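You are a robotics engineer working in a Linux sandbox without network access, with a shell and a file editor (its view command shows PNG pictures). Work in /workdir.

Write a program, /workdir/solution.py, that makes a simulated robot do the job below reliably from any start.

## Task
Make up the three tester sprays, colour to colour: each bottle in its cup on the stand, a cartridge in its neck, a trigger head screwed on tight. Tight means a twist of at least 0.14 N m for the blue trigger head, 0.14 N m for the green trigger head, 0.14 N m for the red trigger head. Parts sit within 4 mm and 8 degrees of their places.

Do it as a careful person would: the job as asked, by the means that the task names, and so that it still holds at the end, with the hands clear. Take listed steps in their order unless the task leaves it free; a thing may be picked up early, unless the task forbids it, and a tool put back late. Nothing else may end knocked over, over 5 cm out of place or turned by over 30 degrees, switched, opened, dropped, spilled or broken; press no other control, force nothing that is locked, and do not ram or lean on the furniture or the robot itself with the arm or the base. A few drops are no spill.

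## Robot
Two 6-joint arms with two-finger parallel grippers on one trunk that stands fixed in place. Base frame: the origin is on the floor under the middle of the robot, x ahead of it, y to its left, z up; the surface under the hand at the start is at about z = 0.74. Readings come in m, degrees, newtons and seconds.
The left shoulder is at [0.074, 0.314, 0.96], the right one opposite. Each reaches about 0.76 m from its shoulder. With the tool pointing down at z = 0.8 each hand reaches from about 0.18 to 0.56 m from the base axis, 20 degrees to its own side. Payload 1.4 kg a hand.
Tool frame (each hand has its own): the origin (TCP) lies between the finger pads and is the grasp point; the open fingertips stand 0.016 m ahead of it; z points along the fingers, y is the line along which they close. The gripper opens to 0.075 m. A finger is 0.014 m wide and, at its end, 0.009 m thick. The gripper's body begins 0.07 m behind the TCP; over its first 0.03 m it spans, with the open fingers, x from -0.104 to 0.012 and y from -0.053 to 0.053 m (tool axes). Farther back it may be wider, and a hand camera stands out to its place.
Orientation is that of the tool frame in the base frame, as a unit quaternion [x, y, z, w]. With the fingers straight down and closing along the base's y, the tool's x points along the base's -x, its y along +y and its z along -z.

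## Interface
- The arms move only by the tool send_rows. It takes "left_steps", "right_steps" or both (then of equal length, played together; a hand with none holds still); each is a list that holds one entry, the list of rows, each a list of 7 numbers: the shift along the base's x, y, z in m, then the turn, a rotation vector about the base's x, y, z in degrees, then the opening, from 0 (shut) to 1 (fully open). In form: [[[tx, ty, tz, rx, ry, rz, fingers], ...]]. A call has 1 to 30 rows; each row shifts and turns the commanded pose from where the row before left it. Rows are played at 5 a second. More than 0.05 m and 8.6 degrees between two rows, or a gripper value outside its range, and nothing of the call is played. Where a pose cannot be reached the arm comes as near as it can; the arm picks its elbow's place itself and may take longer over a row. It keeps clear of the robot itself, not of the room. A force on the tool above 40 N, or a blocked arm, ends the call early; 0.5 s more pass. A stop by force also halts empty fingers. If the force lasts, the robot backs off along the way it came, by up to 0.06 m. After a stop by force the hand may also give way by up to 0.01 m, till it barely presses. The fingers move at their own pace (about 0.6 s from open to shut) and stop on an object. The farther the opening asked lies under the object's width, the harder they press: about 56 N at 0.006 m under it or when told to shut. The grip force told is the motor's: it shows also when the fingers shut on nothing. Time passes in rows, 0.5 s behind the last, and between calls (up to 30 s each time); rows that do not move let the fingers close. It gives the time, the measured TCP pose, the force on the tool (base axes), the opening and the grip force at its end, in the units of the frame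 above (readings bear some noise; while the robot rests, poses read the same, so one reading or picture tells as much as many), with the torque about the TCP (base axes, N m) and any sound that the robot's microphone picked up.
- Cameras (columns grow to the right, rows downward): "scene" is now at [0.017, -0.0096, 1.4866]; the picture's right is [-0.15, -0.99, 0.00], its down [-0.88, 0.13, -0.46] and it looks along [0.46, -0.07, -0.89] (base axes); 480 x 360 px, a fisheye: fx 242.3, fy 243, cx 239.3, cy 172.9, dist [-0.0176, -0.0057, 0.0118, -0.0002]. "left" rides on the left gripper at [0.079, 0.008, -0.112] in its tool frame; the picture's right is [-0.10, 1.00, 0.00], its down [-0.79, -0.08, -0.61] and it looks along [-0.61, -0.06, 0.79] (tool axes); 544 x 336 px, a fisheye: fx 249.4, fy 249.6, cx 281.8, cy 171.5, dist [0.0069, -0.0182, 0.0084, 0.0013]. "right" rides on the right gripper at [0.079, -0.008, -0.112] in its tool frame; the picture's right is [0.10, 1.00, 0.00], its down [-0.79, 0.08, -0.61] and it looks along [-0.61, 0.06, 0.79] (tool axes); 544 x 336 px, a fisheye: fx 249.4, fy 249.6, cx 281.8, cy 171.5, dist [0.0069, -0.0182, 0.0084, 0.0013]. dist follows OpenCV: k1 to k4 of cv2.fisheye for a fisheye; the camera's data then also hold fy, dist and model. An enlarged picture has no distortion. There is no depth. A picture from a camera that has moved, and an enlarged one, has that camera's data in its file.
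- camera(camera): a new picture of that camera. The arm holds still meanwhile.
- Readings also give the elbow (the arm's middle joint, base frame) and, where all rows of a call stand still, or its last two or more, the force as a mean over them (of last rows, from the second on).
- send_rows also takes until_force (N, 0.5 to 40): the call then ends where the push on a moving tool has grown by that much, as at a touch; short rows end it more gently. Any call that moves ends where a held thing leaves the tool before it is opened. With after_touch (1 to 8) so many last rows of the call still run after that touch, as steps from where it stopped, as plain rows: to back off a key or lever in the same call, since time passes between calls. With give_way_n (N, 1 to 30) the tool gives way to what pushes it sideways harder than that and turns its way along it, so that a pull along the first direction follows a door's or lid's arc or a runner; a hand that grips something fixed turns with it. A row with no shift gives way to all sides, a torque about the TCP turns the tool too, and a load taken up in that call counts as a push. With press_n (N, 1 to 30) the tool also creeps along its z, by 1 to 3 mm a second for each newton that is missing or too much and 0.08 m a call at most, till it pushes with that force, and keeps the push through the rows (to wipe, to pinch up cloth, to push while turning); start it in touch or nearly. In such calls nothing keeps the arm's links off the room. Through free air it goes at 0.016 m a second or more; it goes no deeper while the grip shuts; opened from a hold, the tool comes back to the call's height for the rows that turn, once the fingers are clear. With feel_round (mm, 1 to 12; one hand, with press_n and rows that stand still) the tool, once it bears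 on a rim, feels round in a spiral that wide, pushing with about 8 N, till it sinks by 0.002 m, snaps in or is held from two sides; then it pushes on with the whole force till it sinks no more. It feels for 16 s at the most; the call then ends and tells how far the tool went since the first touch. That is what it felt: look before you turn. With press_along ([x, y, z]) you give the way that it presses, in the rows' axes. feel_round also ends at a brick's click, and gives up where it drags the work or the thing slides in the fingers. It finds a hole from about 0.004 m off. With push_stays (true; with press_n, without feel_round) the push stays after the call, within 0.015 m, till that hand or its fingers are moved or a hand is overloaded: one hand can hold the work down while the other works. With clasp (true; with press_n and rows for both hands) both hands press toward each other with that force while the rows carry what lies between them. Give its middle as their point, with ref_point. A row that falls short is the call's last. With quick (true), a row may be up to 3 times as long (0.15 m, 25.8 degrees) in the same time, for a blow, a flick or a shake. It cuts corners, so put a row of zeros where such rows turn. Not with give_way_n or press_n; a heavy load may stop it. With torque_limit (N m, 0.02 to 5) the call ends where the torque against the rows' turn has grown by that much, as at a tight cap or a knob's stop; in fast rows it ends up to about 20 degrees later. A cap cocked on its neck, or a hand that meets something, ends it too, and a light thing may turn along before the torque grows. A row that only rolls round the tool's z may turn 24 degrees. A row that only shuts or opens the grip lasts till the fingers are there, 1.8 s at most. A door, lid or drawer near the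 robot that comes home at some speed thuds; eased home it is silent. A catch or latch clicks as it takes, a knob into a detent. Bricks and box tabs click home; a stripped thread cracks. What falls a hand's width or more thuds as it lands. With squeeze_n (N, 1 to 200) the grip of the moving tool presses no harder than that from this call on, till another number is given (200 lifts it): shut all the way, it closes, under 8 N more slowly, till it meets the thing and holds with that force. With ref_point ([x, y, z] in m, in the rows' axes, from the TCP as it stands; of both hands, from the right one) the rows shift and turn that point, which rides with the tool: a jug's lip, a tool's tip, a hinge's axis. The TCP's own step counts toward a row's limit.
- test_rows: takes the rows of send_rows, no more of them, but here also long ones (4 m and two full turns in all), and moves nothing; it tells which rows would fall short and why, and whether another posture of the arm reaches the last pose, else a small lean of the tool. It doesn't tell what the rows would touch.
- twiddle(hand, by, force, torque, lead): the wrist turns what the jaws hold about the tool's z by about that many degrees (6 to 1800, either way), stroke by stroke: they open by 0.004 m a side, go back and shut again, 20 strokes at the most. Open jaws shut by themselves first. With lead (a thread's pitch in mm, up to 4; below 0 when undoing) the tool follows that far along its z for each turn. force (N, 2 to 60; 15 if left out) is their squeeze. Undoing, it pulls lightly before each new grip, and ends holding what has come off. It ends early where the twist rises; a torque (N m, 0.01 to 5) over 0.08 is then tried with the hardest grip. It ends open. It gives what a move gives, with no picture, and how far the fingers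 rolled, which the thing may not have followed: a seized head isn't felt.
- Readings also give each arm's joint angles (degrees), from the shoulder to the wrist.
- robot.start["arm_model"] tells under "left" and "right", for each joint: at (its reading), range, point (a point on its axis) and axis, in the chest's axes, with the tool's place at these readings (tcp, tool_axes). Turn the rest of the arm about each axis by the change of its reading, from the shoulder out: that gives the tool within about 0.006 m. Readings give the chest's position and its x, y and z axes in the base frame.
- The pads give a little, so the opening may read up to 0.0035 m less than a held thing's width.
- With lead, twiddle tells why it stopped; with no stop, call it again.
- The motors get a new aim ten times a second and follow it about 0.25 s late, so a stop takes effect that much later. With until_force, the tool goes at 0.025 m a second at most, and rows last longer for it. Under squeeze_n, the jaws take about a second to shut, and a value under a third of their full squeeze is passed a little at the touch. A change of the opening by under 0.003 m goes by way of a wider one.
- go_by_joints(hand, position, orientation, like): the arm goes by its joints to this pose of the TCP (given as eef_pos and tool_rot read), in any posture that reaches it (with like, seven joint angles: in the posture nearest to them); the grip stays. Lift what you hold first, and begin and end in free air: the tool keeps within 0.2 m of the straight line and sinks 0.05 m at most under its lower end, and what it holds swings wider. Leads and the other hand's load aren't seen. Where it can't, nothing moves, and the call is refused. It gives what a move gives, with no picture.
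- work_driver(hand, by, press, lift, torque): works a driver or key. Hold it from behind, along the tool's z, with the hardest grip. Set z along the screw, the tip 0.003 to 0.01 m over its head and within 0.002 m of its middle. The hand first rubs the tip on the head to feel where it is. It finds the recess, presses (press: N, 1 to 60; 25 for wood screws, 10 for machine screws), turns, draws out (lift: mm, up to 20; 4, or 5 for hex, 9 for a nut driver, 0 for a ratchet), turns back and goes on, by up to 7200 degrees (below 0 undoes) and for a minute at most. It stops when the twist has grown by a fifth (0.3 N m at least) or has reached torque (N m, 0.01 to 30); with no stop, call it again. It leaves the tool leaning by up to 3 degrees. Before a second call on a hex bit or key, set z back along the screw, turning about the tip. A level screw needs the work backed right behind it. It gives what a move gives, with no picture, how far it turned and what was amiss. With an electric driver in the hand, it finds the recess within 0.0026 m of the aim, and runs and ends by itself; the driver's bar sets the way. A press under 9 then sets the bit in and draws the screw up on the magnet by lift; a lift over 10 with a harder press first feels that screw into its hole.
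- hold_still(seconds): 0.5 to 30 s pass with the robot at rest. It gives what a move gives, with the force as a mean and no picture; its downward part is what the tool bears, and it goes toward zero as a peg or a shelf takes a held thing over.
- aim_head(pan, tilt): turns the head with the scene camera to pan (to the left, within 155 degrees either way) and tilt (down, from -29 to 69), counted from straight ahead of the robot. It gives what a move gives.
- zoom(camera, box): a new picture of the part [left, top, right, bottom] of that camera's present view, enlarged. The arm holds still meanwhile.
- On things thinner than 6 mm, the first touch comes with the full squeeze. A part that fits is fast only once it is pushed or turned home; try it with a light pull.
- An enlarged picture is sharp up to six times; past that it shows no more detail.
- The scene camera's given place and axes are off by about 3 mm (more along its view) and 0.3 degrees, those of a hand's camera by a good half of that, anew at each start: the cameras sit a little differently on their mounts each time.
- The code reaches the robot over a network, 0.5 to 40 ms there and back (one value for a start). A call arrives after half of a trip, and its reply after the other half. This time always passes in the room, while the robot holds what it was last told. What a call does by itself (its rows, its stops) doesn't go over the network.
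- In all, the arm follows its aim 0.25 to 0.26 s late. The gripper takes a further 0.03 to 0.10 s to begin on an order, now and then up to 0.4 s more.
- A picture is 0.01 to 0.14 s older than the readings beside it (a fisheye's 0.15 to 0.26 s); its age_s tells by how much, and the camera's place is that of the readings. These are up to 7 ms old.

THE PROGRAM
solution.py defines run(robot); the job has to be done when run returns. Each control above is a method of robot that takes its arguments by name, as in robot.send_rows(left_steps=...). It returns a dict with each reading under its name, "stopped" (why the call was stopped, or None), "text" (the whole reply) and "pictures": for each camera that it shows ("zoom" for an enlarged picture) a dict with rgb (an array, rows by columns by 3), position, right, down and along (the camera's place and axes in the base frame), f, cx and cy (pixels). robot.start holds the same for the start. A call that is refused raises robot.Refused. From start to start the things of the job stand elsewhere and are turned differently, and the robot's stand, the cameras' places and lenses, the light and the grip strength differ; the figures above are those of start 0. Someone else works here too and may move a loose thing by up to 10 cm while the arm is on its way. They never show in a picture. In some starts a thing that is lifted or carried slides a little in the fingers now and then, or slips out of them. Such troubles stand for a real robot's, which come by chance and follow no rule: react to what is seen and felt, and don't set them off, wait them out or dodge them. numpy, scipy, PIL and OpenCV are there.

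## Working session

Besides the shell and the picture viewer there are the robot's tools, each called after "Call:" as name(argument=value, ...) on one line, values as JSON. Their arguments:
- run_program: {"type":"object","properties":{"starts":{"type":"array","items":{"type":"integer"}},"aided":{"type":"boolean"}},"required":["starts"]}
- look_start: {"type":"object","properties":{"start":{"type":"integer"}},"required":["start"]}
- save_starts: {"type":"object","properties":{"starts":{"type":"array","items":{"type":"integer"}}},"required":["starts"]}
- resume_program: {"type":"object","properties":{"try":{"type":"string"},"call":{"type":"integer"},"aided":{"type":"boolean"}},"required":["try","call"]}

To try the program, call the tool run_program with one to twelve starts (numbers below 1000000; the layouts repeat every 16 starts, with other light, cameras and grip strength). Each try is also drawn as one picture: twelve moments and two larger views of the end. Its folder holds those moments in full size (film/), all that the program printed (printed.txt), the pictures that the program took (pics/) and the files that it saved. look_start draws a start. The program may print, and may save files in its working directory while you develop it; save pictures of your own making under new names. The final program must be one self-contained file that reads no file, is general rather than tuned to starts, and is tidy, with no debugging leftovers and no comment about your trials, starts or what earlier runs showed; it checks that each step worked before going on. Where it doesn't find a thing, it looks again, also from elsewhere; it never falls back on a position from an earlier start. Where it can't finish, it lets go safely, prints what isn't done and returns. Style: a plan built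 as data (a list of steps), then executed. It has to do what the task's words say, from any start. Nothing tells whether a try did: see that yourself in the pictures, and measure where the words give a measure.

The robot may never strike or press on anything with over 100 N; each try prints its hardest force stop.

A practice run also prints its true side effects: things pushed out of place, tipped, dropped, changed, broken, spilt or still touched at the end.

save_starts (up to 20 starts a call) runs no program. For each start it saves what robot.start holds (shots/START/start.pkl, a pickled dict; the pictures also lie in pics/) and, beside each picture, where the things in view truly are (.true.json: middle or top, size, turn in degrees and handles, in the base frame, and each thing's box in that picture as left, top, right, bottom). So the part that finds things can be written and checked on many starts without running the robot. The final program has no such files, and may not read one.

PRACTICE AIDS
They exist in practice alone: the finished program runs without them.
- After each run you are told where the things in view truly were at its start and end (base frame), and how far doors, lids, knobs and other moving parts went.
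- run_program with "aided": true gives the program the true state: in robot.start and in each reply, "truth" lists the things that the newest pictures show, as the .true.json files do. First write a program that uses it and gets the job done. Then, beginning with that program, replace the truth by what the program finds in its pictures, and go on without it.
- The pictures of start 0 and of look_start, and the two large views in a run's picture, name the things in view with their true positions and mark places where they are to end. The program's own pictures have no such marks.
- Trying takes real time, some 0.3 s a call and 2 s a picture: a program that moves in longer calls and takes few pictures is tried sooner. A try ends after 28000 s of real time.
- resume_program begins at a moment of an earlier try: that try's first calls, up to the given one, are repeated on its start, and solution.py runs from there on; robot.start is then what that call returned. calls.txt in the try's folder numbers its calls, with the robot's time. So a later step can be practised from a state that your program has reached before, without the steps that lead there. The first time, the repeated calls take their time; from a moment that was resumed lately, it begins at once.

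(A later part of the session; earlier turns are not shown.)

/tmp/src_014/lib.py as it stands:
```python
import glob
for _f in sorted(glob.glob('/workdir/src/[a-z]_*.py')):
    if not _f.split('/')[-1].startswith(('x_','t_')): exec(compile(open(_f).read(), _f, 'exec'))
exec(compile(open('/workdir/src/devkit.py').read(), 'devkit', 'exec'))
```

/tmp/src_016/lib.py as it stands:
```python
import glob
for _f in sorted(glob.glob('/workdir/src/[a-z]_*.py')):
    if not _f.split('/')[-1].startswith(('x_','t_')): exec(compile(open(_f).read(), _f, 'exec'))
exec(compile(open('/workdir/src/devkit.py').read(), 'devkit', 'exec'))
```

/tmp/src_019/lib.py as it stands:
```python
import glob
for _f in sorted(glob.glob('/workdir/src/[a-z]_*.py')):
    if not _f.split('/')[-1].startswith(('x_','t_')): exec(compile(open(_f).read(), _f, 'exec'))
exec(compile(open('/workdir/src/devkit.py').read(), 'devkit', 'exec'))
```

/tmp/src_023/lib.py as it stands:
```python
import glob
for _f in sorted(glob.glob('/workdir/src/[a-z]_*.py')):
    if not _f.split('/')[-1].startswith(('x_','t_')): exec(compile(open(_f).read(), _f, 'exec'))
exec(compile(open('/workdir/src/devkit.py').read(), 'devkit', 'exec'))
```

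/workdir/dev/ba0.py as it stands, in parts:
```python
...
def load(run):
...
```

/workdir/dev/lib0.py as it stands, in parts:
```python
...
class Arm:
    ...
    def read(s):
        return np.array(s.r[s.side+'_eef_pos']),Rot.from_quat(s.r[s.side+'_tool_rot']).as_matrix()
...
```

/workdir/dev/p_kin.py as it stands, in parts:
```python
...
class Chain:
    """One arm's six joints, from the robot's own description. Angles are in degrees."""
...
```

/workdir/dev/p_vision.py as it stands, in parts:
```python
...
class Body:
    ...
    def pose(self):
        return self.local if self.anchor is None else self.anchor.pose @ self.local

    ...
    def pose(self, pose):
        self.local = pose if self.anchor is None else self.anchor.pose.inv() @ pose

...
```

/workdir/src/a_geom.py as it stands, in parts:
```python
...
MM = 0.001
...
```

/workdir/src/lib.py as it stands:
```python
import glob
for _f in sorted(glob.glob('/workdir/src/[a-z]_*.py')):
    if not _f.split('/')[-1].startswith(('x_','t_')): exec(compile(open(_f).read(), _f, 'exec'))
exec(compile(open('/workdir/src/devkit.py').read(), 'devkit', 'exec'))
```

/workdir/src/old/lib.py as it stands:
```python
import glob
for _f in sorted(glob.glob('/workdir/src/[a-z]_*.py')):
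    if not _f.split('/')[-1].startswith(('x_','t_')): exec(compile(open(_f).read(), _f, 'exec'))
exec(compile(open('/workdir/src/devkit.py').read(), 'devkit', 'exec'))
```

```bash
cd /workdir/src && cat h_plan.py f_cell.py && cat t_stroke.py devkit.py x_7.py build.sh runmock.sh
```

```text
# ---------------------------------------------------------------- finding things, at first and again

def outlooks(cell):
    """Whole pictures of the counter from ever new places, with the hands out of the way."""
    for arm in cell.arms.values():
        back_off(cell, arm)
        travel(cell, arm, aside(arm))
    for pan in (0, 30, -30):
        yield cell.turn_head(pan, 56)
    for arm in cell.arms.values():
        travel(cell, arm, station(arm, 0.30, 0.22, 0, 10))
        yield cell.shoot(arm.eye)
        travel(cell, arm, aside(arm))


def places_for(cell, thing, view):
    """Where a thing may be, as (anchor, pose, deviations); first where it is believed."""
    if thing.name in FIXTURES:
        loose, known = spread((7, 7, 0.1), (0.02, 0.02, 3)), thing.anchor and thing.local
        if known:
            yield cell.counter, known, loose
        for pose in find_fixture(view, thing.name):
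            if not known or np.abs(pose.minus(known) / spread(200, 80)).max() < 1:
                yield cell.counter, pose, loose
        return
    holder, loose = holder_of(cell, thing), spread(2, (2, 2, 20 if thing.kind == 'head' else 1))
    yaw = thing.local.yaw - holder.pose.yaw
    yield *thing.home, loose
    yield holder, upright(mm(z=sunk(thing)), yaw - wrap(yaw, 180) * (thing.kind == 'bottle')), loose


def survey(cell, *lost):
    """Finds stand, board, rack and the `lost` parts, and lets each hand's camera see them."""
    missing = [*cell.fixtures.values(), *lost]
    for view in outlooks(cell):
        missing = [thing for thing in missing if not cell.settle(thing, view, places_for(cell, thing, view))]
        if not missing:
            break
    else:
        raise Trouble(f'the {missing[0].name} is not to be seen')
    for part in cell.parts.values():
        part.home = part.home or (part.anchor, part.local)
    for arm in cell.arms.values():
        for pose in (station(arm, 0.30, 0.33, 0, 15), watch_post(arm, cell.fixtures['stand'])):
            travel(cell, arm, pose)
            predicted = arm.pose  # DEV
            cell.look([cell.shoot(arm.eye)])
            note('moved by', arm.pose.minus(predicted) / spread(1, 1))  # DEV


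def recover(cell, part):
    """Keeps hold of a part that is still in the fingers, opens them otherwise, and finds everything anew."""
    in_hand = isinstance(part.anchor, Arm) and abs(part.anchor.grip(0) - KINDS[part.kind].width) < 3.5
    if not in_hand:
        cell.belief.put(part, None, part.pose, np.zeros(6))
    for arm in cell.arms.values():
        if not arm.held and arm.opening < BODY_OPENING:
            arm.grip(BODY_OPENING)
    survey(cell, *[part] * (not in_hand))


def put_back(cell, arm):
    """Returns the held part to the place that it came from, turned as suits the arm."""
    part = arm.held
    kind, (fixture, place) = KINDS[part.kind], part.home
    places = [place.turned(yaw, place.p) for yaw in range(0, 360, 180 if part.kind == 'bottle' else 10)]
    holds = [fixture.pose @ place @ part.local.inv() for place in places]
    others = [body for body in cell.things if body not in (part, fixture)]
    best = ease(arm, [[hold, hold.raised(kind.lift)] for hold in holds], others, kind.opening).argmax()
    back_off(cell, arm)
    travel(cell, arm.other, aside(arm.other))
    travel(cell, arm, holds[best].raised(kind.lift + HOVER))
    cell.look([cell.shoot(arm.eye)])
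    goal = fixture.pose @ places[best] @ part.local.inv()
    arm.home_in(goal.raised(kind.lift - HOVER), (fixture.pose @ place).apply(mm(z=kind.tip + kind.lift)), 1.0)
    arm.line(arm.aimed.raised(HOVER - kind.lift), stride=8, free=False)
    cell.belief.put(part, fixture, places[best], LOOSENESS[part.kind])
    let_go(arm, kind.opening, kind.rise)


def review(cell):
    """Draws both hands back and looks once more at all that is on the stand."""
    stand = cell.fixtures['stand']
    for arm in cell.arms.values():
        stand_by(cell, arm, stand)
    cell.confirm([cell.shoot(arm.eye) for arm in cell.arms.values()],
                 [stand] + [part for part in cell.riders(stand)[1:] if part.kind == 'head'])


# ---------------------------------------------------------------- the plan

Step = namedtuple('Step', 'aim act is_done part')
ATTEMPTS = 4


def make_plan(cell):
    """Bottles, then cartridges, then heads; each row begins at the cup farthest from the store that it comes from."""
    def row(kind):
        store = cell.fixtures[SLOTS[kind][0]]
        colours = sorted(COLOURS, key=lambda colour: -np.linalg.norm(cell.parts['cup', colour].pose.p - store.pose.p))
        return [cell.parts[kind, colour] for colour in colours]

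    plan = [Step('in its cup', transfer, is_seated, bottle) for bottle in row('bottle')]
    plan += [Step('in its bottle', transfer, is_seated, cartridge) for cartridge in row('cartridge')]
    for head in row('head'):
        plan += [Step('on its bottle', transfer, is_seated, head), Step('tight', tighten, is_tight, head)]
    return plan


def attempt(cell, action, *arguments):
    """Runs an action and tells whether it went without trouble."""
    try:
        action(cell, *arguments)
        return True
    except (Trouble, cell.robot.Refused) as trouble:
        print(f'{action.__name__}: {trouble}')
        note('TROUBLE', action.__name__, trouble)  # DEV
        return False


def execute(cell, plan):
    """Does each step whose colour has come that far, looking anew and trying again after trouble."""
    for index, step in enumerate(plan):
        if any(not other.is_done(cell, other.part) for other in plan[:index] if other.part.colour == step.part.colour):
            continue
        checkpoint(cell, index, step)  # DEV
        for tried in range(ATTEMPTS):
            if tried and not attempt(cell, recover, step.part):
                continue
            if step.is_done(cell, step.part) or attempt(cell, step.act, step.part) and step.is_done(cell, step.part):
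                break
        if isinstance(step.part.anchor, Arm) and not attempt(cell, put_back, step.part.anchor):
            return


def run(robot):
    cell = Workplace(robot)
    if not any(attempt(cell, survey) for _ in range(2)):
        print('Not done: nothing was made up, as the things were not found.')
        return
    plan = make_plan(cell)
    execute(cell, plan)
    attempt(cell, review)
    undone = [f'{step.part.name} {step.aim}' for step in plan if not step.is_done(cell, step.part)]
    print('Not done: ' + ', '.join(undone) if undone else 'All three sprays are made up.')
# ---------------------------------------------------------------- the workplace

FIXTURES = ('stand', 'board', 'rack')
LOOSENESS = {  # how far a part may lie off its place on a fixture
    'cup': spread(0.05, 0.02),
    'bottle': spread((0.7, 0.7, 0.1), (0.3, 0.3, 1.5)),
    'cartridge': spread((0.7, 0.7, 0.1), (1, 1, 0.01)),
    'head': spread((0.7, 0.7, 0.1), (0.7, 0.7, 6)),
}
CLOSE_MATCH = 0.75
GOOD_MATCH = 0.55
FAIR_MATCH = 0.36


class Part(Body):
    """A cup, bottle, cartridge or trigger head. `home` is the (fixture, pose) where it first stood.

    A head also has the degrees that it was turned on, and how many strokes in a row ended at the tight twist.
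    """

    def __init__(self, kind, colour):
        super().__init__(f'{colour} {kind}', part_shape(kind, colour))
        self.kind, self.colour, self.home, self.screwed, self.stops = kind, colour, None, 0.0, 0


class Workplace:
    """The arms, the cameras and the things of the job. A thing whose place is unknown has no anchor."""

    def __init__(self, robot):
        self.robot, self.belief, self.lenses = robot, Belief(), {}
        left, right = (Arm(robot, side, self.belief) for side in ('left', 'right'))
        self.arms, left.other, right.other = {'left': left, 'right': right}, right, left
        self.overhead, self.counter = (self.belief.add(Body(name), np.zeros(6)) for name in ('scene', 'counter'))
        self.fixtures = {name: self.belief.add(Body(name, fixture_shape(name)), np.zeros(6)) for name in FIXTURES}
        self.parts = {(kind, colour): self.belief.add(Part(kind, colour), np.zeros(6))
                      for kind in SLOTS for colour in COLOURS}

    @property
    def things(self):
        """The things whose place is known."""
        roots = [self.counter, *self.arms.values()]
        return [body for body in [*self.fixtures.values(), *self.parts.values()] if any(map(body.rides_on, roots))]

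    def riders(self, anchor):
        return [body for body in self.things if body.rides_on(anchor)]

    def shoot(self, eye, around=None, radius=None):
        """A whole picture from a camera, or an enlarged one of what lies within `radius` mm of a point."""
        if around is None:
            picture = self.robot.camera(camera=eye.name)['pictures'][eye.name]
            view = self.lenses[eye.name] = View(picture, eye)
        else:
            lens = self.lenses[eye.name]
            half = np.clip(lens.f[0] * radius * MM / np.linalg.norm(around - eye.pose.p), 36, 150)
            centre = np.clip(lens.project(around), half, lens.size - half)
            frame = [int(round(edge)) for edge in (*(centre - half), *(centre + half))]
            picture = self.robot.zoom(camera=eye.name, box=frame)['pictures']['zoom']
            view = View(picture, eye, lens.white)
        if eye is not self.overhead:
            eye.anchor.take_picture_reading(picture)
        return view

    def look(self, views, unsure=(), bodies=None):
        """Fits all things to these views. The `unsure` ones, and what rides on them, are searched for."""
        scene = self.things + list(self.arms.values())
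        moving = list(unsure) + list(self.arms.values())
        steady = [body for body in self.things if not any(map(body.rides_on, moving))]
        searches = [([view], steady) for view in views if steady] + [(views, self.riders(body)) for body in unsure]
        for arm in self.arms.values():
            self.belief.fade(arm.slots[12:], np.full(6, 0.98), JOINT_PLAY)
        traces = fit(self.belief, views, bodies or self.things, scene, searches)
        note_look(self, views, traces)  # DEV
        return traces

    def confirm(self, views, wanted, unsure=()):
        """Looks, and keeps what was learned only if each wanted thing is seen about where it was believed.

        Unless all matches at once, it allows the joints more play, and then the wanted things a slide.
        """
        before, best = self.belief.save(), (-np.inf,)
        for play, slide in ((0.0, 0.0), (0.7, 0.0), (0.7, 1.0)):
            self.belief.restore(before)
            for arm in self.arms.values():
                arm.loosen(play)
            for body in wanted:
                self.loosen(body, slide)
            traces = self.look(views, wanted if slide else unsure)
            matches = [agreement(traces, *self.riders(body)) for body in wanted]
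            overall = [agreement([trace], *self.things) for trace in traces] or [0.0]
            note('confirm', play, slide, [(body.name, int(100 * match)) for body, match in zip(wanted, matches)], np.array(overall))  # DEV
            worth = (min(matches) + np.mean(matches) + np.mean(overall)) / 2
            if worth > best[0] + 0.045:
                best = worth, matches, self.belief.save()
                note('SLID' if slide else 'PLAY') if play else 0  # DEV
            if min(matches + overall) > CLOSE_MATCH:
                break
        self.belief.restore(best[2] if min(best[1]) > FAIR_MATCH else before)
        if min(best[1]) <= FAIR_MATCH:
            raise Trouble(f'the {wanted[np.argmin(best[1])].name} is not seen where it should be')

    def loosen(self, body, share):
        """A thing may have slid: in the fingers, over the counter or in its holder."""
        if isinstance(body.anchor, Arm):
            self.belief.loosen(body, share * spread((4, 0.2, 4), (0.5, 7, 0.5)), np.zeros(3))
            self.belief.spin(body, share * 6)
        elif body.anchor is self.counter:
            self.belief.loosen(body, share * spread((8, 8, 0), (0, 0, 3)))
        elif body.anchor:
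            self.belief.loosen(body, share * spread(2, (2, 2, 10 if body.kind == 'head' else 1)))

    def turn_head(self, pan, tilt):
        self.robot.aim_head(pan=pan, tilt=tilt)
        picture = self.robot.camera(camera='scene')['pictures']['scene']
        self.belief.put(self.overhead, None, camera_pose(picture), spread(3, 0.35))
        self.lenses['scene'] = View(picture, self.overhead)
        return self.lenses['scene']

    def stock(self, fixture, view):
        """Puts parts on a fixture's places, in the order of colours that the picture shows."""
        for kind, (name, slots) in SLOTS.items():
            if name == fixture.name:
                places = [Pose(p=mm(*slot)) for slot in slots]

                def likeness(place, colour):
                    solids = self.parts[kind, colour].solids[:2]
                    points = np.concatenate([(solid.corners + solid.centre) / 2 for solid in solids])
                    return view.likeness((fixture.pose @ place).apply(points)[None], solids[0].colour).mean()

                order = max(itertools.permutations(COLOURS), key=lambda order: sum(map(likeness, places, order)))
                for place, colour in zip(places, order):
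                    self.belief.put(self.parts[kind, colour], fixture, place, LOOSENESS[kind])

    def match_at(self, thing, view):
        """Takes an enlarged picture of where a thing is believed, and tells how well it and its load match there."""
        corners = corners_of(self.riders(thing))
        middle = (corners.min(0) + corners.max(0)) / 2
        close = self.shoot(view.eye, middle, np.linalg.norm(corners - middle, axis=1).max() / MM + 25)
        traces = self.look([close, view], [thing], self.riders(thing))
        load = [body for body in self.riders(thing) if body is not thing]
        return (agreement(traces, thing) + agreement(traces, *load or [thing])) / 2

    def settle(self, thing, view, places):
        """Tries a thing at each (anchor, pose, deviations), leaves it at the best and tells whether that matches."""
        before, best = self.belief.save(), (GOOD_MATCH, None)
        for place in places:
            self.belief.restore(before)
            fresh = thing.anchor is None
            self.belief.put(thing, *place)
            if fresh:
                self.stock(thing, view)
            match = self.match_at(thing, view)
            note('try', thing.name, thing.pose.p / MM, 'yaw %.0f' % thing.pose.yaw, 'match %.2f' % match, vs_truth(thing))  # DEV
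            if match > best[0]:
                best = match, self.belief.save()
            if match > CLOSE_MATCH and not fresh:
                break
        self.belief.restore(best[1] or before)
        return best[1] is not None
exec(open('/workdir/src/lib.py').read())
np.set_printoptions(precision=1)
for run in sys.argv[1:]:
  st,log=pickle.load(open(f'../runs/{run}/log.pkl','rb')); ch={s:Chain(st['arm_model'][s]) for s in ('left','right')}
  marks={int(l.split()[1]):int(l.split()[-1]) for l in open(f'/workdir/runs/{run}/notes.txt') if 'STEP' in l}
  print(run); prev=None
  for i,(n,kw,r) in enumerate(log):
    if n!='send_rows': continue
    if marks[9]<=i<marks.get(10,1e9) and 'torque_limit' in kw:
        s='left' if 'left_steps' in kw else 'right'; rows=np.array(kw[s+'_steps'][0]); k=len(rows)
        q0,q=(np.array(x[s+'_joint angles'])[ch[s].moving] for x in (prev,r)); P0,P=ch[s].pose(q0),ch[s].pose(q)
        print(i,s[0],k,'cmd %.0f got %.0f'%(rows[:,5].sum(),P.heading-P0.heading),'q',q,'dq',q-q0,'F',prev[s+'_force'],r[s+'_force'],'T',prev[s+'_ft_torque'],r[s+'_ft_torque'],'gap %.1f'%(r[s+'_finger_gap']/MM),(r['stopped'] or '')[:60])
    prev=r
import os, pickle, time, sys
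np.set_printoptions(precision=2, suppress=True, linewidth=220)
DEV = {'n': 0, 'truth': {}, 'save': True, 'dir': '.', 't0': time.time()}
TRUE_NAMES = {'stand': 'tester stand', 'rack': 'sprayer board'}
MID = {'bottle': 68, 'cartridge': 26.5, 'stand': 20.4, 'rack': 56}
def overlay(view, traces, scale=1):
    im = cv2.resize(np.clip(view.rgb, 0, 255).astype(np.uint8), None, fx=scale, fy=scale, interpolation=cv2.INTER_CUBIC)
    for t in traces:
        if t.view is view:
            for (u, v), o in zip((view.project(t.points()) + .5) * scale - .5, t.hits(t.bodies)):
                cv2.circle(im, (int(u * 8), int(v * 8)), 7, (0, 255, 255) if o else (255, 0, 255), -1, cv2.LINE_AA, 3)
    return np.ascontiguousarray(im if view.eye.name == 'scene' else im[::-1, ::-1])
def true_of(body):
    w = body.name.split()
    name = TRUE_NAMES.get(body.name) or {'bottle': '%s tester bottle', 'cartridge': '%s cartridge', 'head': '%s trigger head'}.get(w[-1], '%s') % w[0]
    return DEV['truth'].get(name)
def vs_truth(body):
    t = true_of(body); k = body.name.split()[-1]
    if t is None: return ''
    c = body.pose.apply(mm(11.4, 0, -15.5) if k == 'head' else mm(z=MID[k]))
    return '%s dyaw %.0f lean %.1f/%d' % (((c - t['centre']) / MM).round(1), wrap(body.pose.yaw + 90 * (k == 'head') - t['yaw']), body.pose.lean, t['tilt'])
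def short(b): return ''.join(w[0] if len(b.name.split()) > 1 and i == 0 else w[:3] for i, w in enumerate(b.name.split()))
def note_look(cell, views, traces):
    DEV['n'] += 1
    ag = ' '.join('%s:%d' % (short(b), 100 * a) for b in cell.things for a in [agreement(traces, b)] if 0 < a < 0.7 or b.anchor in cell.arms.values())
    note('look %d %s [%s] %.0fs' % (DEV['n'], '+'.join(v.eye.name + ('' if v.dist is not None else 'Z') for v in views), ag, time.time() - DEV['t0']))
    if DEV['save']:
        ims = [overlay(v, traces) for v in views]; h = max(i.shape[0] for i in ims)
        cv2.imwrite(DEV['dir'] + '/look%03d.jpg' % DEV['n'], np.hstack([np.pad(i, ((0, h - i.shape[0]), (0, 0), (0, 0))) for i in ims])[..., ::-1], [1, 92])
def note(*a):
    if DEV['save']:
        with open('notes.txt', 'a') as f: print('   ', *a, file=f)
    else: print('   ', *a)
class Recorder:
    def __init__(self, robot):
        self.robot, self.start, self.Refused, self.log = robot, robot.start, robot.Refused, []
    def __getattr__(self, name):
        def call(**kw):
            t0 = time.time(); r = getattr(self.robot, name)(**kw); DEV[name] = DEV.get(name, 0) + time.time() - t0
            self.log.append((name, kw, r))
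            if DEV.get('trace'): print('      >', name, r.get('clock'))
            digest(r)
            return r
        return call
    def dump(self):
        DEV['save'] and pickle.dump((self.start, self.log), open('log.pkl', 'wb'))
        print('real time %d' % (time.time() - DEV['t0']), {k: int(DEV[k]) for k in ('send_rows', 'camera', 'zoom') if k in DEV}, 'cpu %d' % time.process_time())
def digest(r):
    t = r.get('truth') or []
    for x in (t['things'] if isinstance(t, dict) else t):
        old = DEV['truth'].get(x['name'])
        loose = x['name'] in ('tester stand', 'sprayer board', 'bottle board') or x['name'].endswith(('tester bottle', 'cartridge', 'trigger head')) and max(old['centre'][2] if old else 0, x['centre'][2]) < {'bottle': .8165, 'cartridge': .78, 'head': .838}[x['name'].split()[-1]]
        if old and loose and np.linalg.norm(np.subtract(old['centre'], x['centre'])) > 0.0025:
            note('MOVED', x['name'], old['centre'], old.get('yaw'), '->', x['centre'], x.get('yaw'))
        DEV['truth'][x['name']] = x
    for l in r.get('text', '').split('\n'):
        if l and 'pictures' in r and not r['pictures'] and not l.startswith(('clock', 'left_', 'right_', 'chest', 'head', 'left joints', 'right joints')): note('!', l[:200])
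class Replay:
    class Refused(Exception): pass
    def __init__(self, run):
        self.start, self.log = pickle.load(open('/workdir/runs/%s/log.pkl' % run, 'rb')); self.i = 0
    def __getattr__(self, name):
        def call(**kw):
            j = self.i
            while self.log[j][0] != name: j += 1
            if name == 'send_rows' and j > self.i: return self.last
            self.i = j + 1; r = self.log[j][2]; digest(r)
            if name == 'send_rows': self.last = r
            return r
        return call
def freeze(cell, name):
    robot = cell.robot
    for o in [cell, *cell.arms.values()]: o.robot = None
    ids = {}
    def enc(o):
        if isinstance(o, (Body, Pose, Belief, View, Chain, Workplace)):
            if id(o) in ids: return ('@ref', ids[id(o)])
            ids[id(o)] = len(ids)
            return ('@obj', ids[id(o)], type(o).__name__, {k: enc(v) for k, v in vars(o).items() if k not in ('solids', 'blurs')})
        if isinstance(o, dict): return {k: enc(v) for k, v in o.items()}
        if isinstance(o, list): return [enc(v) for v in o]
        if isinstance(o, tuple): return ('@tup', [enc(v) for v in o])
        return o
    DEV['save'] and pickle.dump(enc(cell), open(name, 'wb'))
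    for o in [cell, *cell.arms.values()]: o.robot = robot
def thaw(robot, name):
    objs = {}
    def dec(o):
        if isinstance(o, tuple) and o and isinstance(o[0], str) and o[0] == '@ref': return objs[o[1]]
        if isinstance(o, tuple) and o and isinstance(o[0], str) and o[0] == '@obj':
            x = objs[o[1]] = object.__new__(globals()[o[2]])
            for k, v in o[3].items(): x.__dict__[k] = dec(v)
            if o[2] == 'View': x.blurs = {}
            if o[2] in ('Body', 'Part'): x.solids = ()
            return x
        if isinstance(o, tuple) and o and isinstance(o[0], str) and o[0] == '@tup': return tuple(dec(v) for v in o[1])
        if isinstance(o, dict): return {k: dec(v) for k, v in o.items()}
        if isinstance(o, list): return [dec(v) for v in o]
        return o
    cell = dec(pickle.load(open(name, 'rb')))
    for o in [cell, *cell.arms.values()]: o.robot = robot
    for n, b in cell.fixtures.items(): b.solids = fixture_shape(n)
    for k, b in cell.parts.items(): b.solids = part_shape(*k)
    for a in cell.arms.values(): a.solids = hand_shape(a.gap)
    return cell
def checkpoint(cell, k, step):
    note('STEP', k, step.act.__name__, step.part.name, 'clock', max(a.reply['clock'] for a in cell.arms.values()), 'call', len(cell.robot.log))
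    freeze(cell, 'cell%02d.pkl' % k)
plain_run = run
def run(robot):
    robot = Recorder(robot)
    try: plain_run(robot)
    finally: robot.dump()
#!/bin/bash
# build.sh x_file : development build with an experiment as run()
cd /workdir/src; cat $(ls [a-w]_*.py | grep -v '^t_') devkit.py $1 > ../solution.py; python3 -m py_compile ../solution.py && wc -l ../solution.py
#!/bin/bash
# runmock.sh x_file layouts...
export OMP_NUM_THREADS=1 OPENBLAS_NUM_THREADS=1; x=$1; shift; cd /workdir/src
echo "$@" | tr ' ' '\n' | xargs -P2 -I{} sh -c "python3 t_mock.py $x {} > /tmp/m{}.txt 2>&1"
for n in "$@"; do grep -v creep /tmp/m$n.txt | cut -c1-150 | grep -E "${PAT:-===|False|MOCK|TROUBLE|VERD|route|Error|line }" | tail -42; done
```

```bash
cd /workdir/src && cat mock.py && ls /workdir/runs | tail -20; for s in 3001 3010 3011; do echo == $s; python3 t_stroke.py 024_start$s; done
```

```text
import json, glob, copy
class Mock:
    class Refused(Exception): pass
    def __init__(self, n, seed=0, events=None):
        self.start = pickle.load(open('/workdir/shots/%d/start.pkl' % n, 'rb'))
        self.rng = np.random.default_rng(seed + n); self.clock = 0; self.calls = 0; self.pics = 0; self.events = events or (lambda m: None)
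        T = {}
        for f in glob.glob('/workdir/shots/%d/**/*.true.json' % n, recursive=True):
            for x in json.load(open(f))['things']: T[x['name']] = x
        self.fix = {k: Body(k, fixture_shape(k)) for k in FIXTURES}
        for k, name in (('stand', 'tester stand'), ('rack', 'sprayer board')): self.fix[k].local = upright([*T[name]['centre'][:2], COUNTER], T[name]['yaw'])
        c = np.mean([T[c + ' tester bottle']['centre'] for c in COLOURS], 0); self.fix['board'].local = upright([c[0], c[1] - 0.038, COUNTER], -90)
        self.parts = {}
        for kind, (f, slots) in SLOTS.items():
            for i, c in enumerate(COLOURS):
                p = self.parts[kind, c] = Part(kind, c); p.anchor = self.fix[f]
                if kind != 'cup':
                    t = T[{'bottle': '%s tester bottle', 'cartridge': '%s cartridge', 'head': '%s trigger head'}[kind] % c]['centre']
                    i = np.argmin([np.linalg.norm(p.anchor.pose.apply(mm(*s))[:2] - t[:2]) for s in slots])
                p.local = Pose(p=mm(*slots[i]))
        self.arms = {}
        for side in ('left', 'right'):
            a = self.arms[side] = Body(side); a.chain = Chain(self.start['arm_model'][side]); a.q = np.array(self.start[side + '_joint angles'])[a.chain.moving]
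            a.cmd = a.chain.pose(a.q); a.qc = a.q.copy(); a.gap = 75.0; a.held = None; a.off = self.rng.normal(size=6) * 1.2; a.torque = 0
            a.mount = (Pose(p=[0, 0, 0.96]) @ a.chain.tool).inv() @ camera_pose(self.start['pictures'][side]); self.place(a)
        self.head = camera_pose(self.start['pictures']['scene']); self.warned = set(); self.rays = {}; self.pan = self.start['head pan, tilt']
    def place(self, a):
        a.link = np.clip(getattr(a, 'link', a.q), a.q - 1.3 * BACKLASH, a.q + 1.3 * BACKLASH)
        a.local = Pose(p=[0, 0, 0.96]) @ a.chain.pose(a.link + a.off); a.solids = hand_shape(a.gap)
    def reply(self, stopped=None):
        r = {'stopped': stopped, 'clock': round(self.clock, 1), 'pictures': {}, 'text': ''}
        for s, a in self.arms.items():
            q = np.zeros(7); q[a.chain.moving] = a.q
            r.update({s + '_eef_pos': list(a.chain.pose(a.q).p + [0, 0, 0.96]), s + '_joint angles': list(q.round(1)), s + '_finger_gap': a.gap * MM, s + '_force': [0, 0, 0], s + '_ft_torque': [0, 0, 0.12 + a.torque], s + '_grasp_force': 50.0 * (a.gap < 40)})
        return r
    def warn(self, *a):
        if a[:2] not in self.warned: self.warned.add(a[:2]); print('   MOCK', *a, 'at %.0f' % self.clock)
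    def holder(self, p): return self.parts[KINDS[p.kind].holder, p.colour]
    def grip(self, a, want):
        if a.held and want > a.gap + 1:
            p, a.held = a.held, None
            if p.anchor is a: self.settle(p)
        if a.held: return
        if want < 20:
            for p in self.parts.values():
                if p.kind == 'cup' or p.anchor in self.arms.values(): continue
                pad = np.array([a.pose.apply(mm(x, 0, z)) for x in (-6, 0, 6) for z in (0, 7, 14)])
                loc = p.pose.inv().apply(pad)
                inside = [s for s in p.solids if s.traced and s.distance(loc).min() < 1 * MM]
                if inside and not (p.kind != 'head' and any(q.anchor is p and q.kind == 'head' for q in self.parts.values())):
                    y = p.pose.R.T @ a.pose.R[:, 1]; want = max(np.ptp(s.corners @ y) for s in inside) / MM - 1.2
                    a.held = p
                    if p.kind == 'head' and p.anchor.name.endswith('bottle'):
                        if want < 33 or abs(a.pose.p[2] - p.pose.p[2]) > 0.04:
                            skew = wrap(p.pose.yaw - a.pose.heading, 180); want = 23; p.screwed += skew; p.local = p.local.turned(-skew, p.local.p)
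                    else:
                        loc = a.pose.inv() @ p.pose; off = loc.apply(mm(z=(p.pose.inv().apply(a.pose.p))[2] / MM))[1]
                        if abs(off) > 3 * MM: self.warn('off-centre grip', p.name, off / MM)
                        p.local = Pose(rot([0, self.rng.normal() * 1.5 * DEG, 0]), [0, -off, 0]) @ loc; p.anchor = a
                    break
        a.gap = max(want, 0)
    def settle(self, p):
        h = self.holder(p); loc = h.pose.inv() @ p.pose; k = KINDS[p.kind]
        if np.linalg.norm(loc.p[:2]) < 5 * MM and loc.p[2] / MM < k.seat + k.depth:
            p.anchor, p.local = h, upright(mm(z=k.seat), loc.yaw if p.kind != 'bottle' else np.clip(wrap(loc.yaw, 180), -5, 5)); return
        self.drop(p)
    def drop(self, p, where=None):
        P = p.pose; k = KINDS[p.kind]
        if where is None and P.lean < 6 and p.kind != 'head' and P.p[2] < COUNTER + 0.012:
            p.anchor, p.local = None, upright([*P.p[:2], COUNTER], P.yaw); print('   MOCK stood', p.name); return
        R = rot_z(self.rng.uniform(0, 360)) @ rot([90 * DEG, 0, 0]); r = {'bottle': 19.2, 'cartridge': 12.3, 'head': 18}[p.kind]
        xy = where if where is not None else P.p[:2]
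        p.anchor, p.local = None, Pose(R, [*xy, COUNTER + r * MM]); print('   MOCK dropped', p.name, p.local.p, 'axis', bearing(R[:, 2]))
    def send_rows(self, left_steps=None, right_steps=None, torque_limit=None, squeeze_n=None):
        self.calls += 1; self.clock += 0.6; stopped = None
        side, rows = ('left', left_steps[0]) if left_steps else ('right', right_steps[0]); a = self.arms[side]
        assert 1 <= len(rows) <= 30
        for row in rows:
            assert np.linalg.norm(row[:3]) <= 0.05 and np.linalg.norm(row[3:6]) <= 8.6, row
        for row in rows:
            self.clock += 0.2; a.cmd = a.cmd.moved(np.array(row[:6]) * np.repeat([1, DEG], 3))
            q, ok = a.chain.inverse([a.cmd], a.qc); a.qc = q[0]
            if not ok[0] or (a.qc < a.chain.limits[0] - .01).any() or (a.qc > a.chain.limits[1] + .01).any(): self.warn('unreachable', side, a.cmd.p)
            h0 = a.pose.heading; a.q = np.clip(a.q, a.qc - (JOINT_LAG[1] - BACKLASH) * 1.05, a.qc - (JOINT_LAG[0] + BACKLASH) * 0.95); self.place(a)
            if abs(row[6] * 75 - a.gap) > 3 and not (a.held and row[6] * 75 < a.gap): self.clock += 0.4 * (not any(row[:6])); self.grip(a, row[6] * 75); self.place(a)
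            p = a.held; a.torque = 0
            if p and p.anchor is a:
                h = self.holder(p); loc = h.pose.inv() @ p.pose; k = KINDS[p.kind]; tip = loc.apply(mm(z=k.tip)); z = loc.p[2] / MM - k.seat
                if k.depth - 8 < z < k.depth and 2.2 * k.slack * MM < np.linalg.norm(tip[:2]) < 0.03: self.warn('misses holder', p.name, tip[:2] / MM)
                if p.kind == 'head' and z < 1 and np.linalg.norm(tip[:2]) < 0.01: self.settle(p)
            elif p:
                d = h0 - a.pose.heading; d = min(d, 540 - p.screwed + 0.0); over = h0 - a.pose.heading - d; a.over = max(getattr(a, 'over', 0) + over, 0) if p.screwed + d >= 540 else 0
                p.screwed += d; p.local = upright(mm(z=THREAD_TOP - p.screwed / 120), p.local.yaw - d); a.torque = np.clip((p.screwed - 511) / 29, 0, 1) * 0.2 + 0.14 * a.over
                if a.torque > 1.2: self.warn('hard stop', p.name, a.torque)
                if torque_limit and a.torque > torque_limit: stopped = 'stopped: torque'; break
            balls = hand_balls(a.gap); c = a.pose.apply(balls[:, :3])
            if c[:, 2].min() < COUNTER + 0.004: self.warn('hand on counter', side)
            for b in [*self.fix.values(), *self.parts.values(), self.arms['left' if side == 'right' else 'right']]:
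                if b is p or np.linalg.norm(b.pose.p - a.pose.p) > 0.45: continue
                pts, rad = c, balls[:, 3]
                d = min((s.distance(b.pose.inv().apply(pts)) - rad).min() for s in b.solids)
                if d < -3 * MM and a.gap > 45 or d < -9 * MM: self.warn('hand touches', b.name, side, round(d / MM))
                if p and p.anchor is a and b is not self.holder(p) and b.anchor is not self.holder(p) and b is not self.holder(p).anchor and b.name != SLOTS[p.kind][0]:
                    pts = p.pose.apply(np.concatenate([s.corners[::3] for s in p.solids])); d = min(s.distance(b.pose.inv().apply(pts)).min() for s in b.solids)
                    if d < -2 * MM: self.warn(p.name + ' touches', b.name, round(d / MM))
            stopped = self.events(self)
            if stopped: break
        for a in self.arms.values() if stopped else (): a.cmd = a.chain.pose(a.q); a.qc = a.q.copy()
        return self.reply(stopped)
    def go_by_joints(self, hand, position, orientation):
        a = self.arms[hand]; a.cmd = Pose(Rotation.from_quat(orientation).as_matrix(), np.subtract(position, [0, 0, 0.96])); a.qc = a.chain.inverse([a.cmd], a.q)[0][0]; print('   MOCK rebase')
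        return self.reply()
    def hold_still(self, seconds): self.clock += seconds; return self.reply()
    def aim_head(self, pan, tilt):
        self.clock += 1.1; pivot = self.head.p
        self.head = Pose(rot_z(pan) @ rot([0, (tilt - self.pan[1]) * DEG, 0]) @ rot_z(-self.pan[0]) @ self.head.R, pivot); self.pan = pan, tilt
        return self.reply()
    def eye(self, cam):
        if cam == 'scene': return self.head, self.head
        a = self.arms[cam]; return a.pose @ a.mount, Pose(p=[0, 0, 0.96]) @ a.chain.pose(a.q) @ a.mount
    def unproject(self, P, uv):
        xy = (uv - [P['cx'] + PIXEL_CENTRE, P['cy'] + PIXEL_CENTRE]) / [P['f'], P.get('fy', P['f'])]; r = np.linalg.norm(xy, axis=-1) + 1e-9
        if 'dist' in P:
            th = r.copy(); k = P['dist']
            for _ in range(6): t2 = np.minimum(th, 1.4) ** 2; th = r / (1 + t2 * (k[0] + t2 * (k[1] + t2 * (k[2] + t2 * k[3]))))
        else: th = np.arctan(r)
        return np.concatenate([xy / r[..., None] * np.sin(th)[..., None], np.cos(th)[..., None]], -1)
    def render(self, P, w, h, true, told):
        self.pics += 1
        rays = self.unproject(P, np.stack(np.meshgrid(np.arange(w), np.arange(h)), -1).reshape(-1, 2).astype(float)) @ true.R.T
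        depth = np.full(len(rays), np.inf); img = np.tile(np.float32(RGB['counter']), (len(rays), 1))
        for clear in (False, True):
            for b in [*self.fix.values(), *self.parts.values(), *self.arms.values()]:
                ss = [s for s in b.solids if s.clear == clear]
                if not ss: continue
                pose = b.pose; e = pose.inv().apply(true.p); cs = np.concatenate([s.corners for s in ss]); c = cs.mean(0); rad = np.linalg.norm(cs - c, axis=1).max(); to = pose.apply(c) - true.p
                near = np.nonzero((to @ to - np.maximum(rays @ to, 0) ** 2 < rad ** 2))[0]; lr = rays[near] @ pose.R
                for s in ss:
                    d = s.depth(e, lr); m = d < depth[near]; i = near[m]; depth[i] = d[m]
                    img[i] = np.float32(RGB[s.colour]) if not clear else 0.85 * np.float32(RGB[s.colour]) + 0.15 * img[i]
        img = cv2.GaussianBlur(img.reshape(h, w, 3), (0, 0), 0.7) + self.rng.normal(size=(h, w, 3)) * 2
        return dict(P, rgb=np.clip(img, 0, 255).astype(np.uint8), position=told.p, right=told.R[:, 0], down=told.R[:, 1], along=told.R[:, 2])
    def camera(self, camera):
        P = self.start['pictures'][camera]; h, w = P['rgb'].shape[:2]
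        return {'pictures': {camera: self.render(P, w, h, *self.eye(camera))}, 'text': ''}
    def zoom(self, camera, box):
        P = self.start['pictures'][camera]; l, t, r, b = box; true, told = self.eye(camera)
        h, w = P['rgb'].shape[:2]; assert 0 <= l < r <= w and 0 <= t < b <= h, box
        z = self.unproject(P, np.array([[l, (t + b) / 2], [r, (t + b) / 2], [(l + r) / 2, t], [(l + r) / 2, b]], float)); z = z[:, :2] / z[:, 2:]
        f = 400 / np.ptp(z, axis=0).max(); c = 200 - f * (z.min(0) + z.max(0)) / 2
        return {'pictures': {'zoom': self.render({'f': f, 'cx': c[0], 'cy': c[1]}, 400, 400, true, told)}, 'text': ''}
    def verdict(self):
        bad = [p.name for p in self.parts.values() if p.kind != 'cup' and (p.anchor is not self.holder(p) or p.kind == 'head' and p.screwed < 535)]
        print('VERDICT', bad or 'ok', 'clock %.0f calls %d pics %d' % (self.clock, self.calls, self.pics))
023_start2008
023_start2009
023_start2010
023_start2011
023_start2012
023_start2013
023_start2014
023_start2015
024_start3000
024_start3001
024_start3002
024_start3003
024_start3005
024_start3008
024_start3009
024_start3010
024_start3011
024_start3012
024_start3013
024_start3014
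== 3001
024_start3001
302 l 14 cmd -81 got -80 q [ 27.7  44.4  51.7  86.5  59.1 -91.8] dq [ -5.4  19.9 -33.4  41.3 -26.7 -86.6] F [-5.3, 3.7, 0.5] [-4.6, 1.6, 0.7] T [-0.07, -0.07, -0.06] [0.04, -0.03, 0.04] gap 22.6 
310 r 16 cmd -93 got -93 q [ 53.8  51.9  38.7  81.5 128.3  88.2] dq [ 11.8  28.3 -50.   55.1  48.9 100.9] F [-5.1, -5.7, 0.5] [-1.5, -2.7, 1.1] T [0.11, -0.04, 0.11] [0.05, 0.21, 0.09] gap 22.7 
318 l 15 cmd -85 got -85 q [ 27.6  43.3  54.5  84.2  59.3 -90.9] dq [ -6.   18.9 -31.5  39.7 -29.4 -91.3] F [-3.3, 2.6, -0.6] [-9.8, 3.7, -0.5] T [-0.06, -0.04, -0.04] [0.01, -0.05, 0.04] gap 22.8 
326 r 16 cmd -93 got -93 q [ 50.3  51.5  37.7  81.2 118.5  83.8] dq [  7.1  19.1 -34.6  37.7  36.   97.7] F [-6.6, -7.0, -0.2] [-5.8, -10.0, -0.1] T [0.12, -0.1, 0.04] [0.02, 0.1, 0.12] gap 22.4 
334 l 27 cmd -85 got -84 q [ 31.3  44.   52.7  84.3  69.8 -85.3] dq [ -2.4   9.9 -16.9  22.7 -18.7 -86.3] F [-5.3, 4.0, -0.1] [-9.7, 4.6, -0.3] T [-0.06, 0.02, -0.07] [0.03, -0.1, 0.3] gap 22.8 
342 r 30 cmd -72 got -57 q [ 50.6  39.1  59.4  60.8 110.5  42.5] dq [  7.4   6.9 -13.2  17.2  28.8  58.4] F [-5.1, -6.8, 0.0] [-5.3, -10.1, 0.7] T [0.06, -0.05, 0.15] [-0.11, 0.21, 2.61] gap 32.7 
343 r 10 cmd -22 got -26 q [ 51.9  45.7  45.1  77.  116.5  72.1] dq [  1.3   6.6 -14.3  16.2   6.   29.6] F [-5.3, -10.1, 0.7] [4.5, 9.2, 7.0] T [-0.11, 0.21, 2.61] [-0.11, 0.02, -0.06] gap 0.0 stopped in row 8 (right hand): the held thing left the tool;
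368 r 30 cmd -71 got -9 q [48.9 28.8 77.9 41.7 99.6 16.8] dq [ 2.   1.8 -3.3  3.3  6.1  9.3] F [-5.0, -4.7, -1.0] [2.7, 1.3, 1.1] T [-0.06, -0.14, 0.02] [0.22, 0.26, 0.4] gap 23.2 stopped in row 11 (right hand): the torque grew by the amoun
== 3010
024_start3010
275 l 12 cmd -72 got -71 q [ 27.3  48.1  46.   82.3  62.7 -83.5] dq [ -4.9  18.6 -32.5  36.7 -25.3 -74.7] F [-4.1, 3.5, 0.8] [-10.2, 4.3, 0.0] T [-0.03, -0.05, -0.03] [0.07, -0.1, 0.07] gap 22.5 
283 r 18 cmd -101 got -100 q [ 52.1  51.2  45.9  70.3 135.6  80. ] dq [ 18.2  23.9 -43.4  49.7  73.8 102.9] F [-5.3, -3.8, -0.3] [-4.6, -9.2, -0.3] T [0.08, 0.0, 0.03] [0.07, 0.12, 0.1] gap 22.4 
291 l 15 cmd -87 got -85 q [ 27.4  49.3  44.2  84.3  62.5 -86.1] dq [ -6.1  19.7 -34.5  38.9 -31.8 -89.6] F [-5.4, 4.6, 0.3] [-10.4, 3.6, -0.5] T [-0.11, -0.03, -0.05] [0.03, -0.05, 0.08] gap 22.4 
299 r 18 cmd -101 got -101 q [ 52.2  54.7  39.3  76.3 136.5  83.7] dq [ 17.7  28.1 -51.4  57.9  72.5 104.5] F [-6.1, -4.4, 0.3] [-4.9, -9.9, -0.9] T [0.11, -0.07, 0.01] [0.08, 0.09, 0.07] gap 23.0 
307 l 24 cmd -82 got -80 q [ 27.3  48.4  46.3  82.6  62.5 -85.4] dq [ -5.8  19.2 -33.5  38.3 -29.5 -84.3] F [-4.0, 3.3, -0.7] [-8.7, 3.5, -0.2] T [-0.08, -0.06, -0.05] [0.04, -0.06, 0.2] gap 22.9 
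315 r 30 cmd -72 got -58 q [ 45.1  46.   50.2  62.5 104.6  34.9] dq [ 6.7  3.3 -6.7  7.8 30.  58.3] F [-5.2, -4.6, 0.4] [-5.7, -9.1, -0.2] T [0.07, -0.07, 0.12] [0.12, 0.24, 2.42] gap 31.0 
316 r 6 cmd -12 got -12 q [ 46.3  51.7  39.4  72.9 110.3  47.6] dq [  1.2   5.7 -10.8  10.4   5.7  12.7] F [-5.7, -9.1, -0.2] [-6.0, -10.0, -1.1] T [0.12, 0.24, 2.42] [-0.1, 0.09, 2.52] gap 35.6 
345 r 28 cmd -64 got -52 q [ 48.5  53.8  36.7  79.1 114.4  63.6] dq [  6.2  17.6 -33.3  33.1  23.   55.6] F [-6.0, -3.2, -0.3] [-5.4, -7.9, -6.4] T [0.15, 0.04, 0.05] [-0.36, -0.23, 2.08] gap 33.7 
374 r 22 cmd -51 got -7 q [ 46.6  37.8  66.2  52.  103.9  35.2] dq [ 0.7  2.1 -3.8  3.6  3.3  7. ] F [-4.9, -5.6, 0.6] [0.5, 1.9, 0.5] T [0.01, -0.13, 0.01] [0.05, 0.08, 0.2] gap 22.9 stopped in row 6 (right hand): the torque grew by the amount
== 3011
024_start3011
319 l 14 cmd -84 got -82 q [ 26.4  49.5  45.   82.3  53.9 -86.9] dq [ -9.   27.5 -47.4  53.9 -40.7 -88.3] F [-4.0, 2.8, 0.6] [-10.0, 2.8, 0.0] T [-0.05, -0.06, -0.08] [0.0, -0.13, 0.09] gap 22.5 
327 r 17 cmd -100 got -99 q [ 51.2  52.6  43.   77.2 138.7  81.1] dq [ 18.2  27.1 -49.5  56.7  72.6 104.5] F [-5.6, -3.9, 0.8] [-7.1, -9.3, -1.6] T [0.14, 0.0, 0.03] [0.07, 0.11, 0.06] gap 23.0 
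335 l 14 cmd -84 got -82 q [ 26.3  49.6  45.1  82.4  54.2 -87. ] dq [ -9.3  27.7 -47.7  53.9 -40.4 -88.6] F [-4.6, 2.6, 0.5] [-10.1, 3.7, 0.3] T [-0.04, -0.08, -0.06] [0.03, -0.13, 0.08] gap 22.6 
343 r 17 cmd -100 got -100 q [ 51.1  53.   42.1  77.7 138.9  81.6] dq [ 17.9  27.4 -50.1  57.   72.9 105.1] F [-5.5, -3.9, 0.3] [-4.0, -9.6, -1.2] T [0.09, 0.06, 0.01] [0.09, 0.08, 0.09] gap 22.4 
351 l 20 cmd -81 got -81 q [ 26.3  50.6  43.4  83.9  54.  -88.1] dq [ -9.1  28.5 -49.4  55.8 -39.1 -87.8] F [-5.1, 3.8, -0.1] [-10.8, 3.1, -0.7] T [0.0, -0.09, 0.05] [0.06, -0.09, 0.09] gap 22.7 
359 r 30 cmd -72 got -59 q [ 44.1  44.7  52.1  64.4 104.7  35.3] dq [ 6.9  3.4 -7.   8.1 27.2 60.6] F [-3.3, -3.9, -0.3] [-7.0, -10.9, 0.1] T [0.11, 0.0, 0.08] [0.66, 0.68, 2.3] gap 25.5 
360 r 8 cmd -17 got -17 q [ 46.   53.9  34.5  80.  107.9  54.7] dq [  1.9   9.2 -17.6  15.6   3.2  19.4] F [-7.0, -10.9, 0.1] [-9.5, -9.4, -0.2] T [0.66, 0.68, 2.3] [0.93, 0.41, 2.3] gap 27.2 
389 l 30 cmd -75 got -2 q [ 40.8  24.7  84.6  52.  112.4  44.7] dq [-0.1 -1.4  2.1 -2.3 -0.9 -2.6] F [-6.0, 3.6, 0.6] [-1.9, 1.6, 0.8] T [0.03, -0.01, -0.02] [0.12, 0.12, 0.14] gap 22.5 stopped in row 5 (left hand): the torque grew by the amount 
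```

```bash
cd /workdir/src && cat > t_stroke2.py <<'EOF'
exec(open('/workdir/src/lib.py').read())
import glob
np.set_printoptions(precision=1)
for path in sorted(glob.glob('../runs/%s*/log.pkl'%sys.argv[1])):
  st,log=pickle.load(open(path,'rb')); ch={s:Chain(st['arm_model'][s]) for s in ('left','right')}
  print(path); prev=None
  for i,(n,kw,r) in enumerate(log):
    if n!='send_rows': continue
    if 'torque_limit' in kw:
        s='left' if 'left_steps' in kw else 'right'; rows=np.array(kw[s+'_steps'][0]); k=len(rows)
        q0,q=(np.array(x[s+'_joint angles'])[ch[s].moving] for x in (prev,r)); P0,P=ch[s].pose(q0),ch[s].pose(q)
        if r['stopped'] or r[s+'_ft_torque'][2]>0.18:
            print(i,s[0],k,'cmd %.0f got %.0f'%(rows[:,5].sum(),P.heading-P0.heading),'row0',rows[0,3:6],'row1',rows[1,3:6],'row2',rows[2,3:6] if k>2 else '','T',prev[s+'_ft_torque'][2],r[s+'_ft_torque'][2],'gap %.1f'%(r[s+'_finger_gap']/MM),(r['stopped'] or '')[:18], 'dt %.1f'%(r['clock']-prev['clock']))
    prev=r
EOF
python3 t_stroke2.py 024
```

```text
../runs/024_start3000/log.pkl
254 l 30 cmd -131 got -129 row0 [-3.4 -2.1 -0.3] row1 [ 0.6 -0.3 -6.9] row2 [ 0.6 -0.3 -7. ] T 0.04 0.23 gap 22.7  dt 7.1
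255 l 21 cmd -48 got -16 row0 [ 0.1 -0.1 -2.5] row1 [ 0.1 -0.1 -2.5] row2 [ 0.1 -0.1 -2.5] T 0.23 0.21 gap 22.7 stopped in row 10  dt 2.4
307 l 30 cmd -134 got -131 row0 [-3.9 -1.5 -1.3] row1 [ 0.6 -0.5 -7.4] row2 [ 0.5 -0.5 -7. ] T 0.07 0.28 gap 22.7  dt 8.2
308 l 23 cmd -51 got -13 row0 [ 0.1 -0.1 -2.5] row1 [ 0.1 -0.1 -2.5] row2 [ 0.1 -0.1 -2.5] T 0.28 0.16 gap 22.7 stopped in row 9 ( dt 2.2
377 r 30 cmd -110 got -108 row0 [ 1.6 -3.9 -0. ] row1 [ 0.3  0.1 -7.1] row2 [ 0.4  0.2 -7. ] T 0.09 0.36 gap 22.9  dt 7.9
378 r 15 cmd -35 got -3 row0 [-0.  -0.  -2.5] row1 [-0.  -0.  -2.5] row2 [-0.  -0.  -2.5] T 0.36 0.12 gap 22.9 stopped in row 4 ( dt 1.3
../runs/024_start3001/log.pkl
255 l 11 cmd -22 got -22 row0 [-0.2 -0.1 -2.5] row1 [-0.2 -0.1 -2.5] row2 [-0.2 -0.1 -2.5] T 0.07 0.31 gap 22.7  dt 3.9
262 l 30 cmd -76 got -8 row0 [-0.9 -2.5 -2.1] row1 [-0.  -0.3 -2.6] row2 [-0.1 -0.1 -2.6] T -0.05 0.16 gap 22.9 stopped in row 5 ( dt 2.4
334 l 27 cmd -85 got -84 row0 [-1.5  0.5 -1.6] row1 [-0.8 -0.3 -7.2] row2 [-0.5  0.2 -6.9] T -0.07 0.3 gap 22.8  dt 9.2
342 r 30 cmd -72 got -57 row0 [ 2.9 -3.   0. ] row1 [ 0.3  0.2 -2.6] row2 [ 0.3  0.2 -2.5] T 0.15 2.61 gap 32.7  dt 11.8
343 r 10 cmd -22 got -26 row0 [ 0.2  0.1 -2.4] row1 [ 0.2  0.1 -2.4] row2 [ 0.2  0.1 -2.4] T 2.61 -0.06 gap 0.0 stopped in row 8 ( dt 2.5
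368 r 30 cmd -71 got -9 row0 [-3.3  0.1 -0.5] row1 [ 0.1  0.  -2.4] row2 [ 2.  -1.6 -2.5] T 0.02 0.4 gap 23.2 stopped in row 11  dt 3.6
../runs/024_start3002/log.pkl
285 r 30 cmd -74 got -23 row0 [ 3.7 -1.6 -1.8] row1 [ 0.1  0.1 -2.6] row2 [ 0.2  0.2 -2.5] T 0.02 0.27 gap 22.9 stopped in row 12  dt 4.4
353 l 23 cmd -77 got -76 row0 [ 0.9  3.  -2.2] row1 [-0.8  0.9 -7.1] row2 [-2.2 -2.1 -7. ] T -0.03 0.19 gap 22.5  dt 5.2
361 r 30 cmd -75 got -13 row0 [ 3.3 -2.5 -2.5] row1 [ 0.3  0.1 -2.4] row2 [ 0.2  0.1 -2.5] T -0.01 -0.04 gap 22.7 stopped in row 7 ( dt 2.8
422 r 30 cmd -75 got -51 row0 [ 1.6 -2.2 -2.4] row1 [ 0.1  0.1 -2.7] row2 [ 0.2  0.1 -2.5] T -0.05 0.11 gap 22.5 stopped in row 24  dt 9.3
../runs/024_start3003/log.pkl
265 l 18 cmd -41 got -18 row0 [-0.  -0.1 -2.5] row1 [-0.  -0.1 -2.5] row2 [-0.  -0.1 -2.5] T 0.16 0.16 gap 22.8 stopped in row 9 ( dt 2.7
344 l 30 cmd -94 got -91 row0 [-2.3 -3.3 -0. ] row1 [-0.  -0.7 -7. ] row2 [ 0.  -0.5 -7. ] T 0.07 0.55 gap 22.8  dt 6.7Traceback (most recent call last):
  File "/workdir/src/t_stroke2.py", line 13, in <module>
    print(i,s[0],k,'cmd %.0f got %.0f'%(rows[:,5].sum(),P.heading-P0.heading),'row0',rows[0,3:6],'row1',rows[1,3:6],'row2',rows[2,3:6] if k>2 else '','T',prev[s+'_ft_torque'][2],r[s+'_ft_torque'][2],'gap %.1f'%(r[s+'_finger_gap']/MM),(r['stopped'] or '')[:18], 'dt %.1f'%(r['clock']-prev['clock']))
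                                                                                                        ~~~~^^^^^^^
IndexError: index 1 is out of bounds for axis 0 with size 1
```

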